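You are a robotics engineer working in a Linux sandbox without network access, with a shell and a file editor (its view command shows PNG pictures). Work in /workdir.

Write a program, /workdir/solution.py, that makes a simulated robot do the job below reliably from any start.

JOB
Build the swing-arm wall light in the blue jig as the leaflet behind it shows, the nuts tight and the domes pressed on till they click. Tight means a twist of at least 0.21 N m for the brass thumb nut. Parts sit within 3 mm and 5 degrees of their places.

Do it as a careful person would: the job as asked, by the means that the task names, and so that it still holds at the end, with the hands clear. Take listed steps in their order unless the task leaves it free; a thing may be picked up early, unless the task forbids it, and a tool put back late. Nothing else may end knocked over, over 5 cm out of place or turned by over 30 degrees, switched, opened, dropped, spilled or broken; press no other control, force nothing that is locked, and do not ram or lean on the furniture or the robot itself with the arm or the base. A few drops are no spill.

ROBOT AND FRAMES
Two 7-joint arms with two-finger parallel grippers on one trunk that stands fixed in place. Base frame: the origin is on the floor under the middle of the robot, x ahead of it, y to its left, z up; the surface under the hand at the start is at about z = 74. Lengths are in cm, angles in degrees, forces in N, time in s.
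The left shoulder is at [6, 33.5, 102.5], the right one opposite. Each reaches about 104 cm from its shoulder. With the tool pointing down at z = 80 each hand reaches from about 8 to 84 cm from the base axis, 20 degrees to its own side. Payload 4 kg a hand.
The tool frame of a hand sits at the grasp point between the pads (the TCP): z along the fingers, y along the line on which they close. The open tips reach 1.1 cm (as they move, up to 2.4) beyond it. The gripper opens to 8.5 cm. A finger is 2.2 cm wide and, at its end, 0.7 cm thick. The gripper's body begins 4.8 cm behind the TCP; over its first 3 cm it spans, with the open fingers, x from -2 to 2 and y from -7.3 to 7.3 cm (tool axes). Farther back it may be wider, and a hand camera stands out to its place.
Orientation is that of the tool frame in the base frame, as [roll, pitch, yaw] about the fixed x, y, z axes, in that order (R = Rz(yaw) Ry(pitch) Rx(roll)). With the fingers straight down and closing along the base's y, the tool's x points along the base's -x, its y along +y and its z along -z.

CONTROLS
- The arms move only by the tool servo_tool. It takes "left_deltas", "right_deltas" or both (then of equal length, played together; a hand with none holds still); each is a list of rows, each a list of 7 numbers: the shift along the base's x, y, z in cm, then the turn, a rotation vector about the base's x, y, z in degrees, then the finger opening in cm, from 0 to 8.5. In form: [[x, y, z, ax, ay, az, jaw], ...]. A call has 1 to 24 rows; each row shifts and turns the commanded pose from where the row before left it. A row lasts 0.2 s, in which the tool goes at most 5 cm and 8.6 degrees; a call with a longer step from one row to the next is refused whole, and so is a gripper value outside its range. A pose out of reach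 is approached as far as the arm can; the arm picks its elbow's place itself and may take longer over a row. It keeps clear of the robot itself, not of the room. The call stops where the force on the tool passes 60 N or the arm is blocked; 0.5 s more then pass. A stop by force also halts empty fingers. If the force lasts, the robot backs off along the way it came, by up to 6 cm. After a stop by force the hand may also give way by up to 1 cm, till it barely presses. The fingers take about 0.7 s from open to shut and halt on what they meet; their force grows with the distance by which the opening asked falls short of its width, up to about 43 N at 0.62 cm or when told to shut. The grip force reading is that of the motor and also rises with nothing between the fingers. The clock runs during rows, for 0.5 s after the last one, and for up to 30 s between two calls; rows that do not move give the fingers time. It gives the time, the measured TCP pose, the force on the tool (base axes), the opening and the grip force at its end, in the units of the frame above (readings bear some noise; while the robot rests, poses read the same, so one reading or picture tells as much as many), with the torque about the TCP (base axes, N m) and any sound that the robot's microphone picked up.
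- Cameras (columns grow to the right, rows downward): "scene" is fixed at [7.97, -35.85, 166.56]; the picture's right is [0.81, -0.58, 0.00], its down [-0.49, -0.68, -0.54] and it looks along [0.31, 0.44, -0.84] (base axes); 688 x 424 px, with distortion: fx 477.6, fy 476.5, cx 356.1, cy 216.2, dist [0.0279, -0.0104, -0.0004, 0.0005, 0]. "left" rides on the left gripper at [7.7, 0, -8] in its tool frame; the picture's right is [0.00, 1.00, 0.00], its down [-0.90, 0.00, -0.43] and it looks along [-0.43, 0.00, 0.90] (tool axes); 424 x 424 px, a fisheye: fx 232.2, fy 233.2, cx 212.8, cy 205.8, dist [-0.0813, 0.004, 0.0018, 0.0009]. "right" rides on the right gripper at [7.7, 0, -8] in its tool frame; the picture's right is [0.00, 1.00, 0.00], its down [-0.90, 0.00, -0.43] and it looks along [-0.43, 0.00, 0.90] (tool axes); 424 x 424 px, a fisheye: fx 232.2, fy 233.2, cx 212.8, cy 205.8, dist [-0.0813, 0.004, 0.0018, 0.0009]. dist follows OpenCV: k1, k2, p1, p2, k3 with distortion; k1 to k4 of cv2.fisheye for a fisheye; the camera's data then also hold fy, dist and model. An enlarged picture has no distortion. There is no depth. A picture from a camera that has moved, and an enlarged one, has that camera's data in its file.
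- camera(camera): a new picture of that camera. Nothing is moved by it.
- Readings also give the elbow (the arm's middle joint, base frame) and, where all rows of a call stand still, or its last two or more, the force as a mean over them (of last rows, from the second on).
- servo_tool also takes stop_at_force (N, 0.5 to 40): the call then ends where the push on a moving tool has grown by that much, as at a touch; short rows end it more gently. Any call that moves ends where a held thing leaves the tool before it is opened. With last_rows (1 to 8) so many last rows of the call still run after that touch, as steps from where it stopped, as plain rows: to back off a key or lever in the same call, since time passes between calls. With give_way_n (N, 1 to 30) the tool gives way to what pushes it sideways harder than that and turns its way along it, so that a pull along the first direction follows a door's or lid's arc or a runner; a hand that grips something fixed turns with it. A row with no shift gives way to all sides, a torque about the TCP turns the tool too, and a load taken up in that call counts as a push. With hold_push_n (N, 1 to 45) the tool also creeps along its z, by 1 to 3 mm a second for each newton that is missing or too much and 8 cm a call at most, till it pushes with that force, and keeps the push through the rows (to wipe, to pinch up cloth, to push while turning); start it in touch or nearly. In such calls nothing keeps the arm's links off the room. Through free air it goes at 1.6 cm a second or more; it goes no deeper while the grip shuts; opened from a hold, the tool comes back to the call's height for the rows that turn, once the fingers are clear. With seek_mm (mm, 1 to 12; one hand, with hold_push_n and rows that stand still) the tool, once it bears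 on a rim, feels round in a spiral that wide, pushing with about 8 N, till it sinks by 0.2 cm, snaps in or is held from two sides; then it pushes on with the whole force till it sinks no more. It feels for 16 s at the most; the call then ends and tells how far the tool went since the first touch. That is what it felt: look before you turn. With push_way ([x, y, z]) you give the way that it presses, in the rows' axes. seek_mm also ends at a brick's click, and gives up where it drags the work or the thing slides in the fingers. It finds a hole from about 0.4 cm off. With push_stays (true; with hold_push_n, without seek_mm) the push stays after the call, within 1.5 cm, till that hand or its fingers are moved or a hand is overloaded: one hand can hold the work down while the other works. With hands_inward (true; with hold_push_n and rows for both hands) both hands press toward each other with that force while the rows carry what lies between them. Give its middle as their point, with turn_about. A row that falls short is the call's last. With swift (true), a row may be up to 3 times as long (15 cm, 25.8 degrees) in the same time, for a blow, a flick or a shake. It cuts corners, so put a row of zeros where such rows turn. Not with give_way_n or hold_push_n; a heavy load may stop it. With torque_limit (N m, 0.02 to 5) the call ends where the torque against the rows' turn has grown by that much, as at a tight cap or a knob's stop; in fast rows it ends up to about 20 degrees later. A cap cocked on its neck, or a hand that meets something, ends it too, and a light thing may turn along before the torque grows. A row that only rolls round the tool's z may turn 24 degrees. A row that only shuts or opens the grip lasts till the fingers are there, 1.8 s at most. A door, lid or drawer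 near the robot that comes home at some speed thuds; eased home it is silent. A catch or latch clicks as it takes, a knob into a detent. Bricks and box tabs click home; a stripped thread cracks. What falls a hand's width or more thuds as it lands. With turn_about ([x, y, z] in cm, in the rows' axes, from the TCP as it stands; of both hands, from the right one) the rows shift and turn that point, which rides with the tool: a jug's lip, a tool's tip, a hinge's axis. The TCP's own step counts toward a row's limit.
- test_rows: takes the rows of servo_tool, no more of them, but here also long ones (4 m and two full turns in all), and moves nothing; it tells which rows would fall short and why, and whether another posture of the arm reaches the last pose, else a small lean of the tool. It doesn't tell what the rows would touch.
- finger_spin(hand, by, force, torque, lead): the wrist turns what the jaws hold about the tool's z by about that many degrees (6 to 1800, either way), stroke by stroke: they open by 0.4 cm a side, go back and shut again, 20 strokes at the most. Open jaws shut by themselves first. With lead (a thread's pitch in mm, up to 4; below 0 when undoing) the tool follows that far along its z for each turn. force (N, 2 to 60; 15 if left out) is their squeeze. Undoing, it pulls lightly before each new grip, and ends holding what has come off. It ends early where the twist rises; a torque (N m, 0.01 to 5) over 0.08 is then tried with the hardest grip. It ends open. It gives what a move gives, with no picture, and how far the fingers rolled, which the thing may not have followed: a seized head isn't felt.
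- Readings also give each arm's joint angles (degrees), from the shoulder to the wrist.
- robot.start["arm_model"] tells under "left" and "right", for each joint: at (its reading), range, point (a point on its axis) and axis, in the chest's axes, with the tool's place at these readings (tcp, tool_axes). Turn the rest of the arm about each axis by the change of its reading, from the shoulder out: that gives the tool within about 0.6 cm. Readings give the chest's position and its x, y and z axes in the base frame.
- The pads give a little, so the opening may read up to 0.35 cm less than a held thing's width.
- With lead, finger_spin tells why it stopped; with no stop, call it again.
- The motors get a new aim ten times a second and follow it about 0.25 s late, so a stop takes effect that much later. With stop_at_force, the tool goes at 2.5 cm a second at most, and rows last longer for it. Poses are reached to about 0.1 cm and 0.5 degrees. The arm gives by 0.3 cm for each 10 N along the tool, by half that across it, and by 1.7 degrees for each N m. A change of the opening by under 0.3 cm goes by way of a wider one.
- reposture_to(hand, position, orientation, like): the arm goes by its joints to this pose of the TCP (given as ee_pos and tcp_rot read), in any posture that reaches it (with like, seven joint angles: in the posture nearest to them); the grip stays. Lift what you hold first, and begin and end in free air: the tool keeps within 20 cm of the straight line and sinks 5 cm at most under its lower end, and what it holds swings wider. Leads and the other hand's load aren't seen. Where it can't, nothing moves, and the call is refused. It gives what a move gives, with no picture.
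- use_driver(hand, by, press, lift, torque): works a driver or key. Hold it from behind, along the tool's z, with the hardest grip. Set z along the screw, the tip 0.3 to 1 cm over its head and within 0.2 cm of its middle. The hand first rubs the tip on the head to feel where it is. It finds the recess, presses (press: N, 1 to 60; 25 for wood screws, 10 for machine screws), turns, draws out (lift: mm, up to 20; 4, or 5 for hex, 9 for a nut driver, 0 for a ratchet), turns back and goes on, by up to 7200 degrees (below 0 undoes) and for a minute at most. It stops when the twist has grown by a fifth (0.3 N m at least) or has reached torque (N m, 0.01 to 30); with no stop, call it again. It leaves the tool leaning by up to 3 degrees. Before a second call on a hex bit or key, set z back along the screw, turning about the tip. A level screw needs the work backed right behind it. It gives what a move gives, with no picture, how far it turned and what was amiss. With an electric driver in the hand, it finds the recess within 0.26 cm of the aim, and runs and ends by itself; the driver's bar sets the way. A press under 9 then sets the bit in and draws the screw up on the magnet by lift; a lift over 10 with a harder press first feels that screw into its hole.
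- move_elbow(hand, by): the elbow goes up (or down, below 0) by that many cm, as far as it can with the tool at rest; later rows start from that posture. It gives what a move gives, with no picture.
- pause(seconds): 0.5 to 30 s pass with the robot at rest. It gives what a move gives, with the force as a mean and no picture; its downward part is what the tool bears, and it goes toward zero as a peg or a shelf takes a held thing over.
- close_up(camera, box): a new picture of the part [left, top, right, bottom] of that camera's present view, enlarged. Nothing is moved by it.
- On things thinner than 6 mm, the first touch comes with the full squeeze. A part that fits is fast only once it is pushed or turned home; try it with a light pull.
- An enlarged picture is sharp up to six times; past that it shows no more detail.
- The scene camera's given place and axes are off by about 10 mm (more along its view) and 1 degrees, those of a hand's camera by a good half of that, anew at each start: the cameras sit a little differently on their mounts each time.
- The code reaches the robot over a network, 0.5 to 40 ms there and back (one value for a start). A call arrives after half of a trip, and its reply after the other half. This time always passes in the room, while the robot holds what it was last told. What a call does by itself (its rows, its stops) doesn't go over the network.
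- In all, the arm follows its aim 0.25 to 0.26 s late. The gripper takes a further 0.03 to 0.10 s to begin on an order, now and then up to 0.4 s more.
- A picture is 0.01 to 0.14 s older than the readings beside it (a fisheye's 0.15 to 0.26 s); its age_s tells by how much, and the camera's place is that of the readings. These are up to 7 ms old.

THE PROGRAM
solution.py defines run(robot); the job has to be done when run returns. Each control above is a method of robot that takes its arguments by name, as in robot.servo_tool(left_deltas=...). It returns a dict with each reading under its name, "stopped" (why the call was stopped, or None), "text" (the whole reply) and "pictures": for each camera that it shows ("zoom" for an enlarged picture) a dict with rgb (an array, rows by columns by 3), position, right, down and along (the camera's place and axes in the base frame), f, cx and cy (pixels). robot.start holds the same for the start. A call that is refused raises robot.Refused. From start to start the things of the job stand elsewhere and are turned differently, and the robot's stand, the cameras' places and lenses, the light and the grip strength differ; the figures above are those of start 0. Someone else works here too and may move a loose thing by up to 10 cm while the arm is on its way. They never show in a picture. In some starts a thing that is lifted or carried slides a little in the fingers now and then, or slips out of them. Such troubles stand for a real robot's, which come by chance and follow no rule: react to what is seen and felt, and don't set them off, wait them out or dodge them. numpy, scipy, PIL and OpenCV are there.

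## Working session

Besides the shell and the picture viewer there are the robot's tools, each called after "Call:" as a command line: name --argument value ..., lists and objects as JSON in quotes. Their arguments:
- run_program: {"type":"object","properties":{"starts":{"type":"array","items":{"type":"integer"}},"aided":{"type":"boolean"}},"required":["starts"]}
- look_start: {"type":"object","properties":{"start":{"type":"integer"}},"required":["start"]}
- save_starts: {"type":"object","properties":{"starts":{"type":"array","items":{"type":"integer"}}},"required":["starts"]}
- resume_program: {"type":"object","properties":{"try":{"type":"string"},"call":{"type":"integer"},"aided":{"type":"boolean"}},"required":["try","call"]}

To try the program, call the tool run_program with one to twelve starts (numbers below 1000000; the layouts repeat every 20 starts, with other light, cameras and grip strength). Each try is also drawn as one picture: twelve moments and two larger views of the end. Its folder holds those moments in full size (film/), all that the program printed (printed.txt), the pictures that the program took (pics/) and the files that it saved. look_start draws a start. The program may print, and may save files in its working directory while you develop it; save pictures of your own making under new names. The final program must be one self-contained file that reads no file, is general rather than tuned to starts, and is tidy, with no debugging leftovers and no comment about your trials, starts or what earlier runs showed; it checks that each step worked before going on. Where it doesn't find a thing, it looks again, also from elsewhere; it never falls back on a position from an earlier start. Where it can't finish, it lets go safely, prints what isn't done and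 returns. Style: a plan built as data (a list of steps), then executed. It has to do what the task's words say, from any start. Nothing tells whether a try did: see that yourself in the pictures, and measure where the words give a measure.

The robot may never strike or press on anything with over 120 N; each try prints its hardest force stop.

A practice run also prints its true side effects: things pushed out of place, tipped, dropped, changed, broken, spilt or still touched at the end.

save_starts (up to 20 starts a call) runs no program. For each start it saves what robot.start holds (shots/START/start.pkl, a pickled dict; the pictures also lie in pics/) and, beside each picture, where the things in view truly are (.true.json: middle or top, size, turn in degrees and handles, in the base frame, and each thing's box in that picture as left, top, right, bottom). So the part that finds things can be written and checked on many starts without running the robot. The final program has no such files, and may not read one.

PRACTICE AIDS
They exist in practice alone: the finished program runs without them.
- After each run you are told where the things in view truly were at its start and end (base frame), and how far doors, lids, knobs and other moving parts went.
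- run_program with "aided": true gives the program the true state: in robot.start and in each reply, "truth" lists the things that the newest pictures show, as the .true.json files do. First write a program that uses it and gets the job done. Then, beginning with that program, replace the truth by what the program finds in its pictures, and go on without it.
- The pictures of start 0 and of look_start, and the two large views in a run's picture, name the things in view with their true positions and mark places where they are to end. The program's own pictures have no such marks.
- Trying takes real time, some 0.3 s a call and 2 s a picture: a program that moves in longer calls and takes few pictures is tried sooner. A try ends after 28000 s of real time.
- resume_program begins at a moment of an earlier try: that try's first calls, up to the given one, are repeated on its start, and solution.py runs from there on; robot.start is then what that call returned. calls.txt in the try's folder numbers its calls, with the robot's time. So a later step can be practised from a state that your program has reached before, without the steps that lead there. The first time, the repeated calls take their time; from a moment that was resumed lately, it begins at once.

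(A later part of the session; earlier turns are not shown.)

View /workdir/view/v.png

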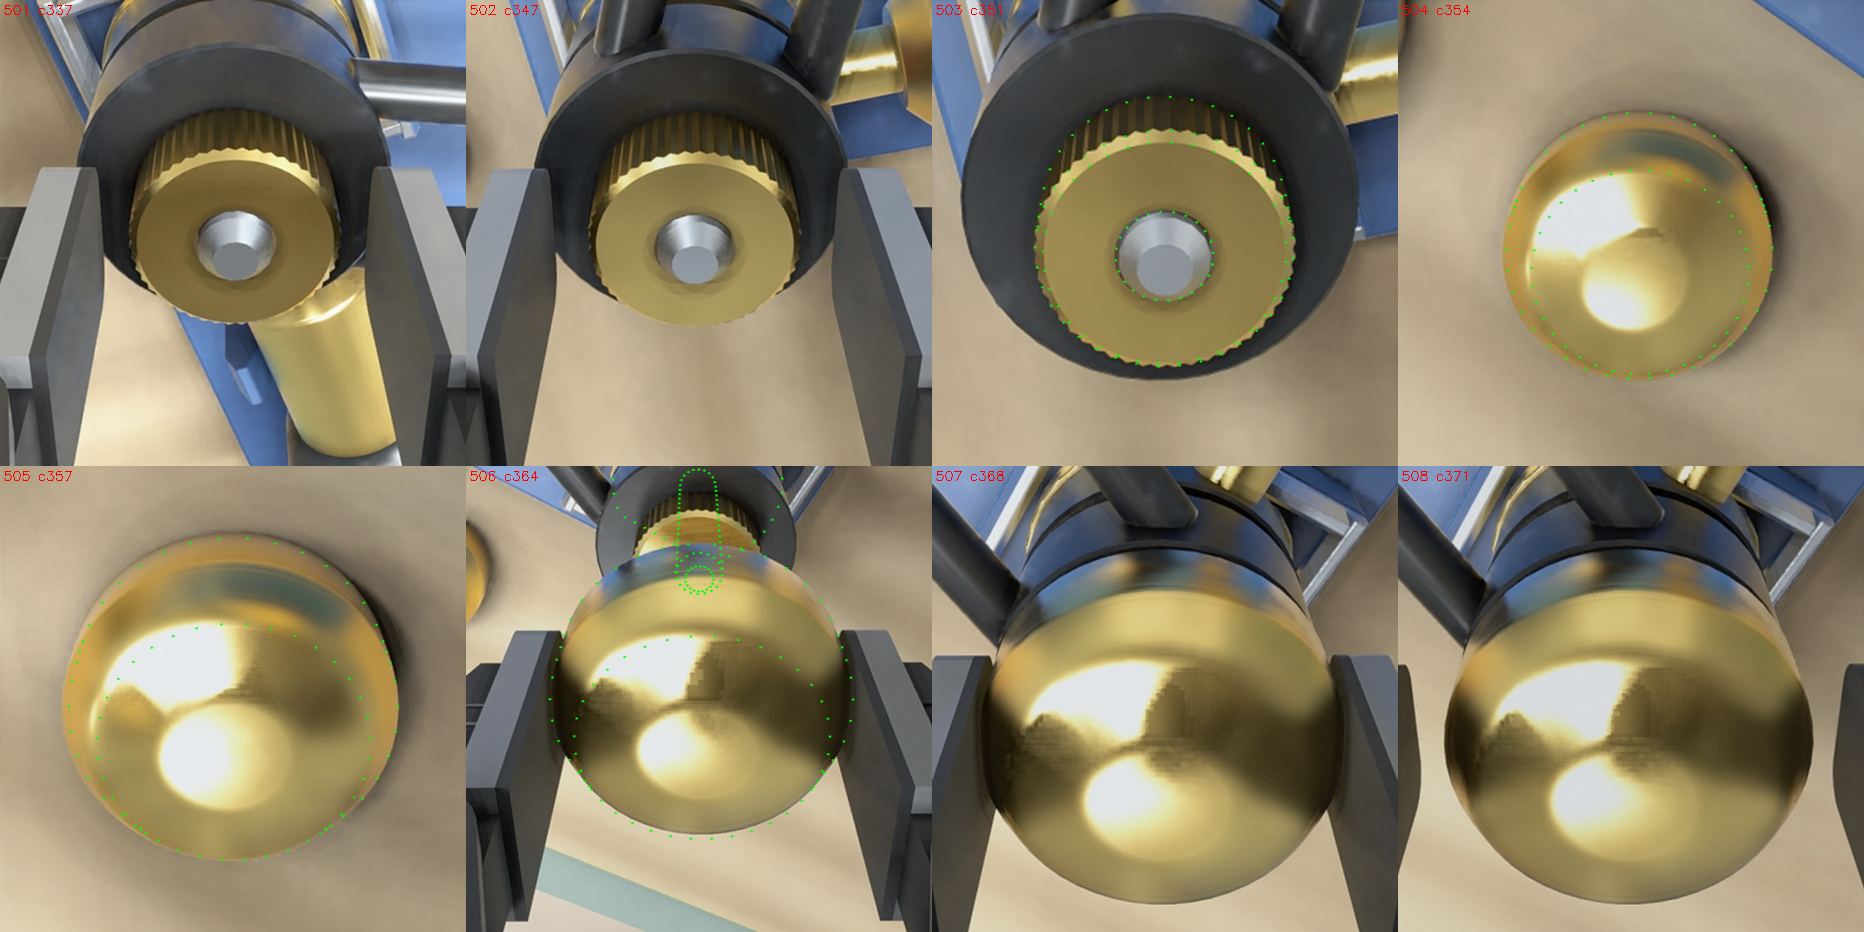

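```bash
cd /workdir; ls; wc -l src/*; cat src/a_geometry.py src/a_kit.py
```

```text
build.py
dev
mont.py
pics
runs
sheet.py
shots
solution.py
src
start0
tr.py
view
  144 src/a_geometry.py
   85 src/a_kit.py
  159 src/b_pictures.py
  183 src/c_finder.py
  185 src/d_hand.py
  189 src/e_cell.py
   96 src/f_grips.py
  139 src/g_skills.py
   34 src/h_plan.py
 1214 total
import functools
import itertools
from collections import namedtuple

import cv2
import numpy as np
from scipy.spatial import ConvexHull
from scipy.spatial.transform import Rotation

# ---------------------------------------------------------------- poses (4 x 4; cm, degrees)

X, Y, Z = np.eye(3)


def turn(vector):
    return cv2.Rodrigues(np.radians(np.asarray(vector, float)))[0]


def turn_vector(matrix):
    return Rotation.from_matrix(matrix).as_rotvec(degrees=True)


def pose(place=(0, 0, 0), axes=np.eye(3)):
    result = np.eye(4)
    result[:3, :3], result[:3, 3] = axes, place
    return result


def inverse(frame):
    return pose(-frame[:3, :3].T @ frame[:3, 3], frame[:3, :3].T)


def apply(frame, points):
    return np.asarray(points, float) @ frame[:3, :3].T + frame[:3, 3]


def shifted(frame, by):
    return pose(frame[:3, 3] + by, frame[:3, :3])


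def nudged(frame, step):
    """The frame shifted and turned by six numbers along its own axes."""
    return frame @ pose(step[:3], turn(step[3:6]))


def norm(vector):
    return np.linalg.norm(vector, axis=-1)


def unit(vector):
    return vector / np.maximum(norm(vector), 1e-9)[..., None]


def angle_between(a, b):
    return np.degrees(np.arctan2(norm(np.cross(a, b)), np.dot(a, b)))


def turn_onto(a, b):
    """The rotation vector of the smallest turn that lays direction a on direction b."""
    return unit(np.cross(a, b)) * angle_between(a, b)


def heading(vector):
    return np.degrees(np.arctan2(vector[1], vector[0]))


def wrapped(angle, period=360):
    return (angle + period / 2) % period - period / 2


def tilt(frame):
    return angle_between(frame[:3, 2], Z)


# ---------------------------------------------------------------- shapes

BLACK, BRASS, RED, OTHER = range(4)


def lathe(profile, centre=(0, 0, 0), axis=Z, sides=36):
    """The corners of a turned solid; profile lists (height along the axis, radius)."""
    angles = np.arange(sides) * 2 * np.pi / sides
    ring = np.outer(np.cos(angles), np.roll(axis, 1)) + np.outer(np.sin(angles), np.roll(axis, 2))
    return np.vstack([np.add(centre, height * axis) + radius * ring for height, radius in profile])


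def box(x, y, z):
    return np.array(list(itertools.product(x, y, z)), float)


class Shape:
    """A thing made of convex solids (colour, corners), with the rims of holes drawn on its faces."""

    def __init__(self, solids, rims=(), spacing=0.35):
        self.colours, solids = zip(*solids)
        self.solids, self.planes, edges = solids, [], []
        for index, corners in enumerate(solids):
            hull = ConvexHull(corners)
            self.planes.append(np.unique(hull.equations.round(5), axis=0))
            for face, others in enumerate(hull.neighbors):
                for corner, other in enumerate(others):
                    one, two = hull.equations[face, :3], hull.equations[other, :3]
                    if face < other and one @ two < 0.99999:
                        a, b = corners[np.delete(hull.simplices[face], corner)]
                        edges.append((a, b, one, two, index))
        for centre, normal, radius in rims:
            ring = lathe([(0, radius)], centre, np.abs(normal), 24)
            edges += [(a, b, normal, normal, -1) for a, b in zip(ring, np.roll(ring, 1, 0))]
        rows = []
        for a, b, one, two, index in edges:
            count = int(np.ceil(norm(b - a) / spacing - 0.3)) or 1
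            rows += [np.r_[a + (b - a) * (k + 0.5) / count, unit(b - a), one, two, index] for k in range(count)]
        rows = np.array(rows)
        self.points, self.tangents, self.side_a, self.side_b = (rows[:, k:k + 3] for k in (0, 3, 6, 9))
        self.owner = rows[:, 12].astype(int)
        self.crease = ((self.side_a * self.side_b).sum(1) < 0.8) | (self.owner < 0)
        self.colour = np.array([*self.colours, OTHER])[self.owner]
        self.inner = self.points + 0.45 * (np.array([solid.mean(0) for solid in solids])[self.owner] - self.points)
        self.corners = np.vstack(solids)
        self.middle = (self.corners.min(0) + self.corners.max(0)) / 2
        self.radius = norm(self.corners - self.middle).max()

    def hits(self, eye, points, margin=0.0):
        """For each solid and point: how far along the line from the eye to the point it is entered (inf: never)."""
        entries = []
        for planes in self.planes:
            start = planes[:, :3] @ eye + planes[:, 3] - margin
            rate = (points - eye) @ planes[:, :3].T
            where = -start / np.where(np.abs(rate) < 1e-9, 1e-9, rate)
            enter = np.where(rate < 0, where, 0).max(1)
            leave = np.where(rate < 0, np.inf, where).min(1)
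            entries.append(np.where((enter > 0) & (enter < leave), enter, np.inf))
        return np.array(entries)

    def gap(self, points):
        """Roughly the distance of each point from the surface; below zero inside."""
        return np.min([(points @ planes[:, :3].T + planes[:, 3]).max(1) for planes in self.planes], axis=0)

    def edges_seen_from(self, eye):
        """The indices of the edge points that show."""
        sight = eye - self.points
        front_a, front_b = (sight * self.side_a).sum(1) > 0, (sight * self.side_b).sum(1) > 0
        index = np.flatnonzero((front_a != front_b) | (self.crease & front_a))
        return index[self.hits(eye, self.points[index], -0.02).min(0) > 0.999]


# ---------------------------------------------------------------- the kit (its measures in cm)

EYE_RADIUS, EYE_HALF, ARM_HALF = 2.3, 0.9, 9.5
BASE_HEIGHT, PIVOT_HEIGHT, WASHER_HALF, NUT_HALF, DOME_HEIGHT = 0.6, 6.23, 0.2, 0.65, 2.2
BOARD_HEIGHT, PLATE_TOP, POCKET_FLOOR = 1.2, 1.2, 2.62
LOWER_LAYER, UPPER_LAYER = 4.12, 6.32
ROUND = ("washer", "nut", "dome")
FORKS = {"left": (0.8, 17.22), "right": (1.0, -17.22)}
POCKETS = {"left": (-5.0, 17.22), "middle": (3.0, 0.0), "right": (-5.0, -17.22)}


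def disc(radius, half, x=0.0):
    return lathe([(-half, radius), (half, radius)], (x, 0, 0))


def bore(half, radius=0.6, x=0.0):
    return [((x, 0, side * half), side * Z, radius) for side in (-1, 1)]


def ridge(centre, along, half_length, half_width, heights):
    """A wall with a bevelled top; heights are those of its foot, its shoulder and its crest."""
    across = np.cross(Z, along)
    return np.array([np.add(centre, end * half_length * along + side * width * across + height * Z)
                     for end in (-1, 1) for side in (-1, 1)
                     for width, height in zip((half_width, half_width, 0.09), heights)])


def jig_solids():
    """The jig's origin is on the board under it; x points away from the robot."""
    solids = [box((-8.46, 7.95), (-20.97, 20.97), (0, PLATE_TOP))]
    for x, y in POCKETS.values():
        solids.append(box((x - 2.48, x + 2.48), (y - 2.99, y + 2.99), (PLATE_TOP, POCKET_FLOOR)))
        for side in (-1, 1):
            solids.append(ridge((x, y + side * 2.74, 0), X, 2.48, 0.25, (POCKET_FLOOR, 2.87, 3.16)))
            solids.append(ridge((x + side * 2.23, y, 0), Y, 2.99, 0.25, (POCKET_FLOOR, 2.87, 3.16)))
    for x, y, half, heights in ((0.8, 17.2, 1.38, (5.78, 6.37, 6.87)), (1.0, -17.2, 2.18, (2.71, 4.19, 4.66))):
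        solids.append(box((x - 0.49, x + 0.49), (y - half, y + half), (PLATE_TOP, heights[0])))
        solids += [ridge((x, y + side * (half - 0.34), 0), X, 0.49, 0.34, heights) for side in (-1, 1)]
    return [(OTHER, solid) for solid in solids]


def peg_solids():
    """The wooden pegs and the rest on the board, in the jig's frame."""
    solids = [box((-4.5, -3.5), (-36, -34), (0, 1.2))]
    for x, y, height in ((-10, -35, 1.6), (-9, 35, 1.9), *((-19.5, y, 1.2) for y in (3.9, 11.2, 18.5))):
        solids.append(lathe([(0, 1.4), (height, 1.4)], (x, y, 0), sides=12))
        solids.append(lathe([(height, 0.42), (height + 0.85, 0.42)], (x, y, 0), sides=8))
    return [(OTHER, solid) for solid in solids]


def pivot_solids():
    arc = np.linspace(-1, 1, 11) * np.arcsin(1.85 / 2.36)
    base = np.array([(2.36 * np.sin(a), side * 2.36 * np.cos(a), z)
                     for a in arc for side in (-1, 1) for z in (0, BASE_HEIGHT)])
    stud = lathe([(BASE_HEIGHT, 0.495), (PIVOT_HEIGHT - 0.24, 0.495), (PIVOT_HEIGHT, 0.3)], sides=20)
    return [(BRASS, base), (OTHER, stud)]


def turned_along_x(colour, *profile, y=0.0, sides=36):
    return colour, lathe(profile, (0, y, 0), X, sides)


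JIG = Shape(jig_solids())
PEGS = Shape(peg_solids(), spacing=1.0)
BOARD = Shape([(OTHER, box((-23, 9), (-40, 40), (-BOARD_HEIGHT, 0)))], spacing=1.0)
TABLE = Shape([(OTHER, box((-45, 45), (-80, 80), (-6, -BOARD_HEIGHT))),
               (OTHER, np.vstack([box((15, 30), (-45, 45), [-BOARD_HEIGHT]), box((22, 30), (-45, 45), [35])]))],
              spacing=20)
SHAPES = {
    "pivot": Shape(pivot_solids()),
    "washer": Shape([(RED, disc(2.0, WASHER_HALF - 0.04))], bore(WASHER_HALF - 0.04, 0.63)),
    "nut": Shape([(BRASS, lathe([(-0.65, 1.31), (-0.55, 1.4), (0.55, 1.4), (0.65, 1.31)]))], bore(NUT_HALF, 0.53)),
    "dome": Shape([(BRASS, lathe([(0, 2.28), (1.05, 2.28), (1.85, 1.8), (2.2, 0.87)]))]),
    "arm": Shape([(BLACK, disc(EYE_RADIUS, 0.86, -ARM_HALF)), (BLACK, disc(2.9, 0.86, ARM_HALF)),
                  *(turned_along_x(BLACK, (-8.2, 0.44), (7.5, 0.44), y=y, sides=12) for y in (-1.36, 1.36))],
                 bore(0.86, x=-ARM_HALF) + bore(0.86, x=ARM_HALF)),
    "lamp": Shape([(BLACK, disc(EYE_RADIUS, 0.86)), turned_along_x(BRASS, (2.2, 0.6), (3.58, 0.6), sides=20),
                   turned_along_x(BRASS, (3.58, 0.89), (4.12, 1.39), (7.61, 1.39)),
                   turned_along_x(BLACK, (7.61, 1.56), (11.96, 2.8))], bore(0.86)),
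    "bracket": Shape([(BLACK, disc(EYE_RADIUS, 0.86)), turned_along_x(BRASS, (2.2, 0.59), (7.6, 0.59), sides=20),
                      turned_along_x(BLACK, (7.5, 1.0), (7.72, 2.45), (7.9, 2.7), (8.2, 2.8), (8.72, 2.79))],
                     bore(0.86)),
}
```

```bash
cd /workdir; cat src/b_pictures.py src/c_finder.py
```

```text
# ---------------------------------------------------------------- pictures and edge fitting

WAYS = 12


def ramp(value, none, full):
    return np.clip((value - none) / (full - none), 0, 1)


class View:
    """A picture with its camera; the hand knows that camera's offset from its given place, and its colour cast."""

    def __init__(self, picture, hand):
        self.given = pose(picture["position"], Rotation.from_matrix(
            np.c_[picture["right"], picture["down"], picture["along"]]).as_matrix())
        self.hand = hand
        self.focal = np.array([picture["f"], picture.get("fy", picture["f"])])
        self.centre = np.array([picture["cx"], picture["cy"]])
        self.fisheye = picture["dist"] if picture.get("model") == "fisheye" else None
        self.rgb = picture["rgb"]
        self.size = np.array(self.rgb.shape[1::-1])
        self.lab = cv2.cvtColor(cv2.GaussianBlur(self.rgb.astype(np.float32) / 255, (0, 0), 0.7), cv2.COLOR_RGB2Lab)
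        self.blockers, self.maps = [], {}

    @property
    def frame(self):
        return nudged(self.given, self.hand.mount)

    @property
    def eye(self):
        return self.frame[:3, 3]

    def project(self, points):
        local = apply(inverse(self.frame), points)
        if self.fisheye is None:
            return local[..., :2] / np.maximum(local[..., 2:], 1e-3) * self.focal + self.centre
        off = np.arctan2(norm(local[..., :2]), local[..., 2])
        bent = off * np.polyval([*self.fisheye[::-1], 1], off ** 2)
        return unit(local[..., :2]) * bent[..., None] * self.focal + self.centre

    def inside(self, pixels, margin=3):
        result = ((pixels > margin) & (pixels < self.size - 1 - margin)).all(-1)
        if self.fisheye is not None:
            result &= norm(pixels - self.centre) < 0.92 * self.focal[0] - margin
        return result

    def sample(self, pixels):
        maps = pixels.reshape(len(pixels), -1, 2).astype(np.float32)
        colours = cv2.remap(self.lab, maps, None, cv2.INTER_LINEAR, borderMode=cv2.BORDER_REPLICATE)
        return colours.reshape(*pixels.shape[:-1], 3)

    def scale(self, point):
        """Pixels for each cm at that point."""
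        sight = point - self.eye
        slant = 1.0 if self.fisheye is not None else max(unit(sight) @ self.given[:3, 2], 0.5)
        return self.focal[0] / norm(sight) / slant ** 1.5

    def edge_maps(self, spread=1):
        """For each of a few directions: how clearly an edge faces that way within spread pixels of each pixel."""
        if spread not in self.maps:
            du, dv = (cv2.Sobel(self.lab, -1, *order, scale=1 / 8) * np.float32([1, 1.5, 1.5])
                      for order in ((1, 0), (0, 1)))
            uu, vv, uv = (du * du).sum(2), (dv * dv).sum(2), (du * dv).sum(2)
            change, way = np.sqrt(np.hypot(uu - vv, 2 * uv)), 0.5 * np.arctan2(2 * uv, uu - vv)
            clear = np.clip((change - 0.7 * cv2.blur(change, (7, 7)) - 0.3) / 1.5, 0, 1)
            patch = cv2.getStructuringElement(cv2.MORPH_ELLIPSE, (2 * spread + 1, 2 * spread + 1))
            maps = [clear * np.clip(2.2 * np.cos(2 * (way - k * np.pi / WAYS)) - 1.1, 0, 1) for k in range(WAYS)]
            self.maps[spread] = np.array([cv2.GaussianBlur(cv2.dilate(m, patch), (0, 0), 0.6 * spread) for m in maps])
        return self.maps[spread]

    def colour_maps(self):
        """How well each pixel suits black, brass, red or any colour. Glare makes black grey and brass white."""
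        rgb = np.log((cv2.GaussianBlur(self.rgb.astype(np.float32), (0, 0), 0.8) + 4) / (self.hand.wood + 4))
        light, red, yellow = rgb[..., 1], rgb[..., 0] - rgb[..., 1] + 0.16, rgb[..., 1] - rgb[..., 2] + 0.26
        black = np.maximum(ramp(light, -0.7, -1.1), 0.8 * ramp(np.hypot(red, yellow), 0.17, 0.09))
        brass = np.maximum(ramp(yellow, 0.33, 0.48), 0.8 * ramp(light, 0.2, 0.4))
        return np.float32([black * ramp(yellow, 0.5, 0.35), brass, ramp(red, 0.35, 0.55), np.full_like(red, 0.7)])

    def unblocked(self, points, others=()):
        free = np.ones(len(points), bool)
        for shape, frame in [*self.blockers, *others]:
            back = inverse(frame)
            free &= shape.hits(apply(back, self.eye), apply(back, points), 0.03).min(0) > 0.995
        return free


Edges = namedtuple("Edges", "index points normals pixels strength")


def find_edges(view, shape, frame, reach, others=()):
    """Looks within reach (cm) across each of the shape's edges for the change of colour that belongs to it."""
    index = shape.edges_seen_from(apply(inverse(frame), view.eye))
    points = apply(frame, shape.points[index])
    pixels = view.project(points)
    along = view.project(apply(frame, shape.points[index] + 0.01 * shape.tangents[index])) - pixels
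    scale = view.scale(frame[:3, 3])
    keep = view.inside(pixels) & view.unblocked(points, others) & (norm(along) > 0.002 * scale)
    if keep.sum() < 6:
        return None
    index, pixels, along = index[keep], pixels[keep], unit(along[keep])
    normals = along[:, ::-1] * [1, -1]
    width = max(reach * scale, 2.0)
    stride = max(width / 14, 0.6)
    count = int(width / stride) + 2
    steps = np.arange(-count, count + 1) * stride
    run = np.linspace(-1, 1, 5) * np.clip(0.09 * scale, 1.0, 4.0)
    colours = view.sample(pixels[:, None, None] + steps[:, None, None] * normals[:, None, None]
                          + run[:, None] * along[:, None, None]) * [1, 1.5, 1.5]
    across = (colours[:, 2:] - colours[:, :-2]).mean(2)
    change = norm(across) / (2 * min(stride, 1.0))
    peak = (change[:, 1:-1] >= change[:, :-2]) & (change[:, 1:-1] > change[:, 2:])
    worth = peak * np.sqrt(change[:, 1:-1]) * np.exp(-0.7 * (steps[2:-2] / width) ** 2)
    best, rows = worth.argmax(1) + 1, np.arange(len(index))
    before, top, after = change[rows, best - 1], change[rows, best], change[rows, best + 1]
    fine = np.clip(0.5 * (after - before) / np.maximum(2 * top - before - after, 1e-6), -0.5, 0.5)
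    offsets = steps[best + 1] + fine * stride
    strength = np.clip((top - 0.6) / 2.0, 0, 1) * (worth.max(1) > 0)
    return Edges(index, shape.points[index], normals, pixels + offsets[:, None] * normals, strength)


def misfit(view, edges, frame):
    """How far (cm) each edge point of the shape at that pose lies from the edge found for it."""
    errors = ((view.project(apply(frame, edges.points)) - edges.pixels) * edges.normals).sum(1)
    return errors / view.scale(frame[:3, 3])


def solve(errors_of, weights, stiffness, offset, tolerance):
    """One robust Gauss-Newton step; stiffness pulls offset + step toward zero."""
    errors = errors_of(np.zeros(len(stiffness)))
    slopes = np.array([errors_of(step) - errors for step in 1e-3 * np.eye(len(stiffness))]).T / 1e-3
    step = np.zeros(len(stiffness))
    for _ in range(5):
        trust = weights / (1 + ((errors + slopes @ step) / tolerance) ** 2) ** 2 / tolerance ** 2
        step = -np.linalg.solve((slopes.T * trust) @ slopes + np.diag(stiffness),
                                (slopes.T * trust) @ errors + stiffness * offset)
    return step


def match_patch(view, shape, frame, reach, centre, radius):
    """Where that point of the shape shows: the one shift, within reach (cm), that best suits the edges round it."""
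    index = shape.edges_seen_from(apply(inverse(frame), view.eye))
    index = index[norm(shape.points[index] - centre) < radius]
    pixels = view.project(apply(frame, shape.points[index]))
    along = view.project(apply(frame, shape.points[index] + 0.01 * shape.tangents[index])) - pixels
    span = int(reach * view.scale(apply(frame, centre)))
    maps = np.pad(view.edge_maps(), ((0, 0), (span, span), (span, span)))
    total = np.zeros((2 * span + 1, 2 * span + 1), np.float32)
    seen = view.inside(pixels)
    for (u, v), way in zip(pixels[seen].round().astype(int), edge_ways(along[seen])):
        total += maps[way, v:v + 2 * span + 1, u:u + 2 * span + 1]
    pixel = view.project(apply(frame, centre)) + np.unravel_index(total.argmax(), total.shape)[::-1] - span
    return Edges([0, 1], np.array([centre, centre]), np.eye(2), np.array([pixel, pixel]), np.full(2, seen.mean()))


def edge_ways(along):
    return np.round(np.arctan2(along[..., 0], -along[..., 1]) / np.pi * WAYS).astype(int) % WAYS


# ---------------------------------------------------------------- finding the parts


class Part:
    def __init__(self, kind, frame, quality=1.0):
        if kind not in ("pivot", "dome") and frame[2, 2] < 0:
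            frame = frame @ pose(axes=turn(180 * X))
        self.kind, self.shape, self.frame, self.quality = kind, SHAPES[kind], frame, quality

    @property
    def middle(self):
        return apply(self.frame, self.shape.middle)

    @property
    def corners(self):
        return apply(self.frame, self.shape.corners)

    def gap(self, points):
        return self.shape.gap(apply(inverse(self.frame), points))

    def claims(self, other, views):
        """Whether the other could only be a second reading of this thing."""
        if norm(self.middle - other.middle) > self.shape.radius + other.shape.radius + 3:
            return False
        inner = apply(inverse(self.frame) @ other.frame, other.shape.inner[::5])
        if (self.shape.gap(inner) < 0.05).mean() > 0.12:
            return True
        alike = np.isin(self.shape.colours, other.shape.colours)
        shares = [np.isfinite(self.shape.hits(apply(inverse(self.frame), view.eye), inner)[alike]).any(0).mean()
                  for view in views if view.inside(view.project(other.middle))]
        return other.quality < 0.7 and max(shares, default=0) > 0.35


def turns(*about):
    """Every product of the listed turns, each given as (axis, angles); the last is made first."""
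    return [functools.reduce(np.matmul, chain)
            for chain in itertools.product(*([turn(angle * axis) for angle in angles] for axis, angles in about))]


ALL_ROUND = range(0, 360, 10)
RESTS = {
    "pivot": turns((Z, range(0, 180, 20))) + turns((Z, range(0, 360, 20)), (Y, [24]), (Z, range(0, 180, 45)))
    + turns((Z, range(0, 360, 15)), (Y, [105]), (Z, [0, 90])),
    "washer": turns((Y, [0])) + turns((Z, range(0, 360, 45)), (Y, [25])),
    "nut": turns((Y, [0])) + turns((Z, range(0, 360, 45)), (Y, [30])) + turns((Z, range(0, 180, 20)), (Y, [90])),
    "dome": turns((Y, [0, 180])) + turns((Z, range(0, 360, 45)), (Y, [22])),
    "arm": turns((Z, range(0, 360, 5))),
    "lamp": turns((Z, ALL_ROUND), (Y, [-9]), (X, [-25, 0, 25])),
    "bracket": turns((Z, ALL_ROUND), (Y, [-12]), (X, [-25, 0, 25])),
}


def likelihood(kind, upright):
    """How usual it is for such a part to rest with this cosine of tilt."""
    usual = np.cos(np.radians(40 if kind in ("pivot", "lamp", "bracket") else 8))
    return np.where((upright if kind in ("pivot", "dome") else np.abs(upright)) > usual, 1.0, 0.8)


@functools.lru_cache(maxsize=None)
def template(shape, direction, count=56):
    index = shape.edges_seen_from(10.0 * np.array(direction))
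    return index[np.linspace(0, len(index) - 1, count).round().astype(int)]


def sightings(view, kind, places):
    """The likeliest rough poses of that kind of part, resting on one of the places."""
    shape, rests = SHAPES[kind], np.array(RESTS[kind])
    offsets = -rests @ shape.middle
    offsets[:, 2] = -(rests @ shape.corners.T)[:, 2].min(1)
    pixels = view.project(places + Z)
    places, pixels = places[view.inside(pixels)], pixels[view.inside(pixels)].round().astype(int)
    if not len(places):
        return []
    scale = view.scale(places.mean(0))
    width = int(2 * min(shape.radius, 4) * scale)
    nearby = cv2.blur(view.colour_maps[shape.colours[0]], (width, width))
    places = places[nearby[pixels[:, 1], pixels[:, 0]] > 0.1]
    cues = np.concatenate([view.edge_maps(int(np.clip(0.3 * scale, 2, 9))), view.colour_maps])
    cues = np.pad(cues, ((0, 0), (1, 1), (1, 1)), constant_values=0.35)
    lens = np.array([[view.focal[0], 0, view.centre[0] + 1.5], [0, view.focal[1], view.centre[1] + 1.5], [0, 0, 1]])
    lens, eye = lens @ view.frame[:3, :3].T, view.eye
    found = []
    tiles = np.floor(places[:, :2] / 7)
    for tile in np.unique(tiles, axis=0):
        here = places[(tiles == tile).all(1)]
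        index = np.array([template(shape, tuple(way)) for way in np.round(4 * unit(eye - here.mean(0)) @ rests)])
        edge, inner, ahead = (np.einsum("oij,okj->oki", rests, points[index]) + offsets[:, None]
                              for points in (shape.points, shape.inner, shape.points + 0.01 * shape.tangents))
        ways = edge_ways(view.project(ahead + here.mean(0)) - view.project(edge + here.mean(0)))

        def support(points, layers):
            u, v, depth = (np.float32(points @ row)[..., None] + np.float32((here - eye) @ row) for row in lens)
            u, v = (np.clip(w / depth, 0, size + 1).astype(np.int32) for w, size in zip((u, v), view.size))
            return cues[layers[..., None], v, u].mean(1)

        scores = support(edge, ways) * (0.25 + 0.75 * support(inner[:, ::3], WAYS + shape.colour[index[:, ::3]]))
        scores *= likelihood(kind, rests[:, 2, 2])[:, None]
        found += [(scores[rest, spot], rest, here[spot]) for spot, rest in enumerate(scores.argmax(0))]
    best = []
    for score, rest, place in sorted(found, key=lambda entry: -entry[0])[:400]:
        if score > 0.36 and len(best) < 6 and all(norm(place - other) > 1.6 for _, other in best):
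            best.append((Part(kind, pose(place + offsets[rest], rests[rest]), score), place))
    return [part for part, _ in best]


def fit(views, shape, frame, leeway, reaches, about=None, others=()):
    """The pose at which the shape's edges best meet those in the views.

    leeway tells how far it is likely to be shifted along, and turned about, the axes of the frame `about`."""
    about = pose(apply(frame, shape.middle)) if about is None else about
    held, total = inverse(about) @ frame, np.zeros(6)
    for reach in reaches:
        frame = nudged(about, total) @ held
        found = [(view, edges) for view in views if (edges := find_edges(view, shape, frame, reach, others))]
        if not found:
            break
        weights = np.concatenate([edges.strength * min(16 / len(edges.index), 0.4) for _, edges in found])
        total = total + solve(
            lambda step: np.concatenate([misfit(view, edges, nudged(about, total + step) @ held)
                                         for view, edges in found]),
            weights, 1 / np.square(leeway), total, max(reach / 2.5, 0.03))
    return nudged(about, total) @ held


def agreement(views, shape, frame, others=(), share=0.15):
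    """From 0 to 1: how much of the shape's edges and colours the views confirm, if enough of it is in sight."""
    edge, colour, count, best_share = 0.0, 0.0, 0, 0.0
    for view in views:
        slack = 0.05 + 0.7 / view.scale(frame[:3, 3])
        edges = find_edges(view, shape, frame, 2 * slack, others)
        if edges is None:
            continue
        u, v = np.clip(view.project(apply(frame, shape.inner[edges.index])), 0, view.size - 1).astype(int).T
        met = edges.strength * ramp(np.abs(misfit(view, edges, frame)), 1.6 * slack, 0.6 * slack)
        facing = (edges.normals @ lathe([(0, 1)], sides=16)[:8, :2].T) ** 4 + 0.01
        edge += len(met) * np.sqrt(met.mean() * (met @ facing / facing.sum(0)).min())
        colour += view.colour_maps[shape.colour[edges.index], v, u].sum()
        count += len(edges.index)
        best_share = max(best_share, len(edges.index) / len(shape.edges_seen_from(apply(inverse(frame), view.eye))))
    return count and edge / count * ramp(colour / count, -0.2, 0.65) * ramp(best_share, share / 5, share)


COARSE, FINE = (0.7, 0.5, 0.35, 0.25), (0.4, 0.25, 0.15, 0.1, 0.07)


def find_parts(views, kinds, places, known=()):
    """The parts of these kinds, other than the known ones, that rest on the places; the surest first."""
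    others = [(part.shape, part.frame) for part in known]
    rough = [(part, view) for view in views for kind in kinds for part in sightings(view, kind, places)]
    fitted = []
    for part, view in sorted(rough, key=lambda entry: -entry[0].quality):
        if any(done.quality > 0.75 and done.claims(part, [view]) for done in [*known, *fitted]):
            continue
        lean = 2 if part.kind in ROUND and abs(part.frame[2, 2]) > 0.99 else 12
        leeway = (1.5, 1.5, 0.8, lean, lean, 15)
        frame = fit([view], part.shape, part.frame, leeway, COARSE, others=others)
        if agreement([view], part.shape, frame, others, 0.5) < 0.35:
            continue
        sight = unit(part.middle - view.eye)
        frame = max((shifted(frame, depth * sight) for depth in np.arange(-1.5, 1.6, 0.5)),
                    key=lambda frame: closeness(views, part.shape, frame))
        frame = fit(views, part.shape, frame, leeway, (0.5, *FINE), others=others)
        quality = agreement(views, part.shape, frame, others, 0.5) * likelihood(part.kind, frame[2, 2])
        fitted.append(Part(part.kind, frame, quality))
    kept = []
    for part in sorted(fitted, key=lambda part: -part.quality):
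        if part.quality > 0.4 and not any(other.claims(part, views) for other in [*known, *kept]):
            kept.append(part)
    return kept


def closeness(views, shape, frame):
    """How near the shape's edges lie to edges in the views."""
    total = 0.0
    for view in views:
        index = template(shape, tuple(np.round(4 * unit(apply(inverse(frame), view.eye)))))
        pixels = view.project(apply(frame, shape.points[index]))
        ways = edge_ways(view.project(apply(frame, shape.points[index] + 0.01 * shape.tangents[index])) - pixels)
        u, v = np.clip(pixels, 0, view.size - 1).round().astype(int).T
        total += np.where(view.inside(pixels), view.edge_maps(2)[ways, v, u], 0.4).mean()
    return total
```

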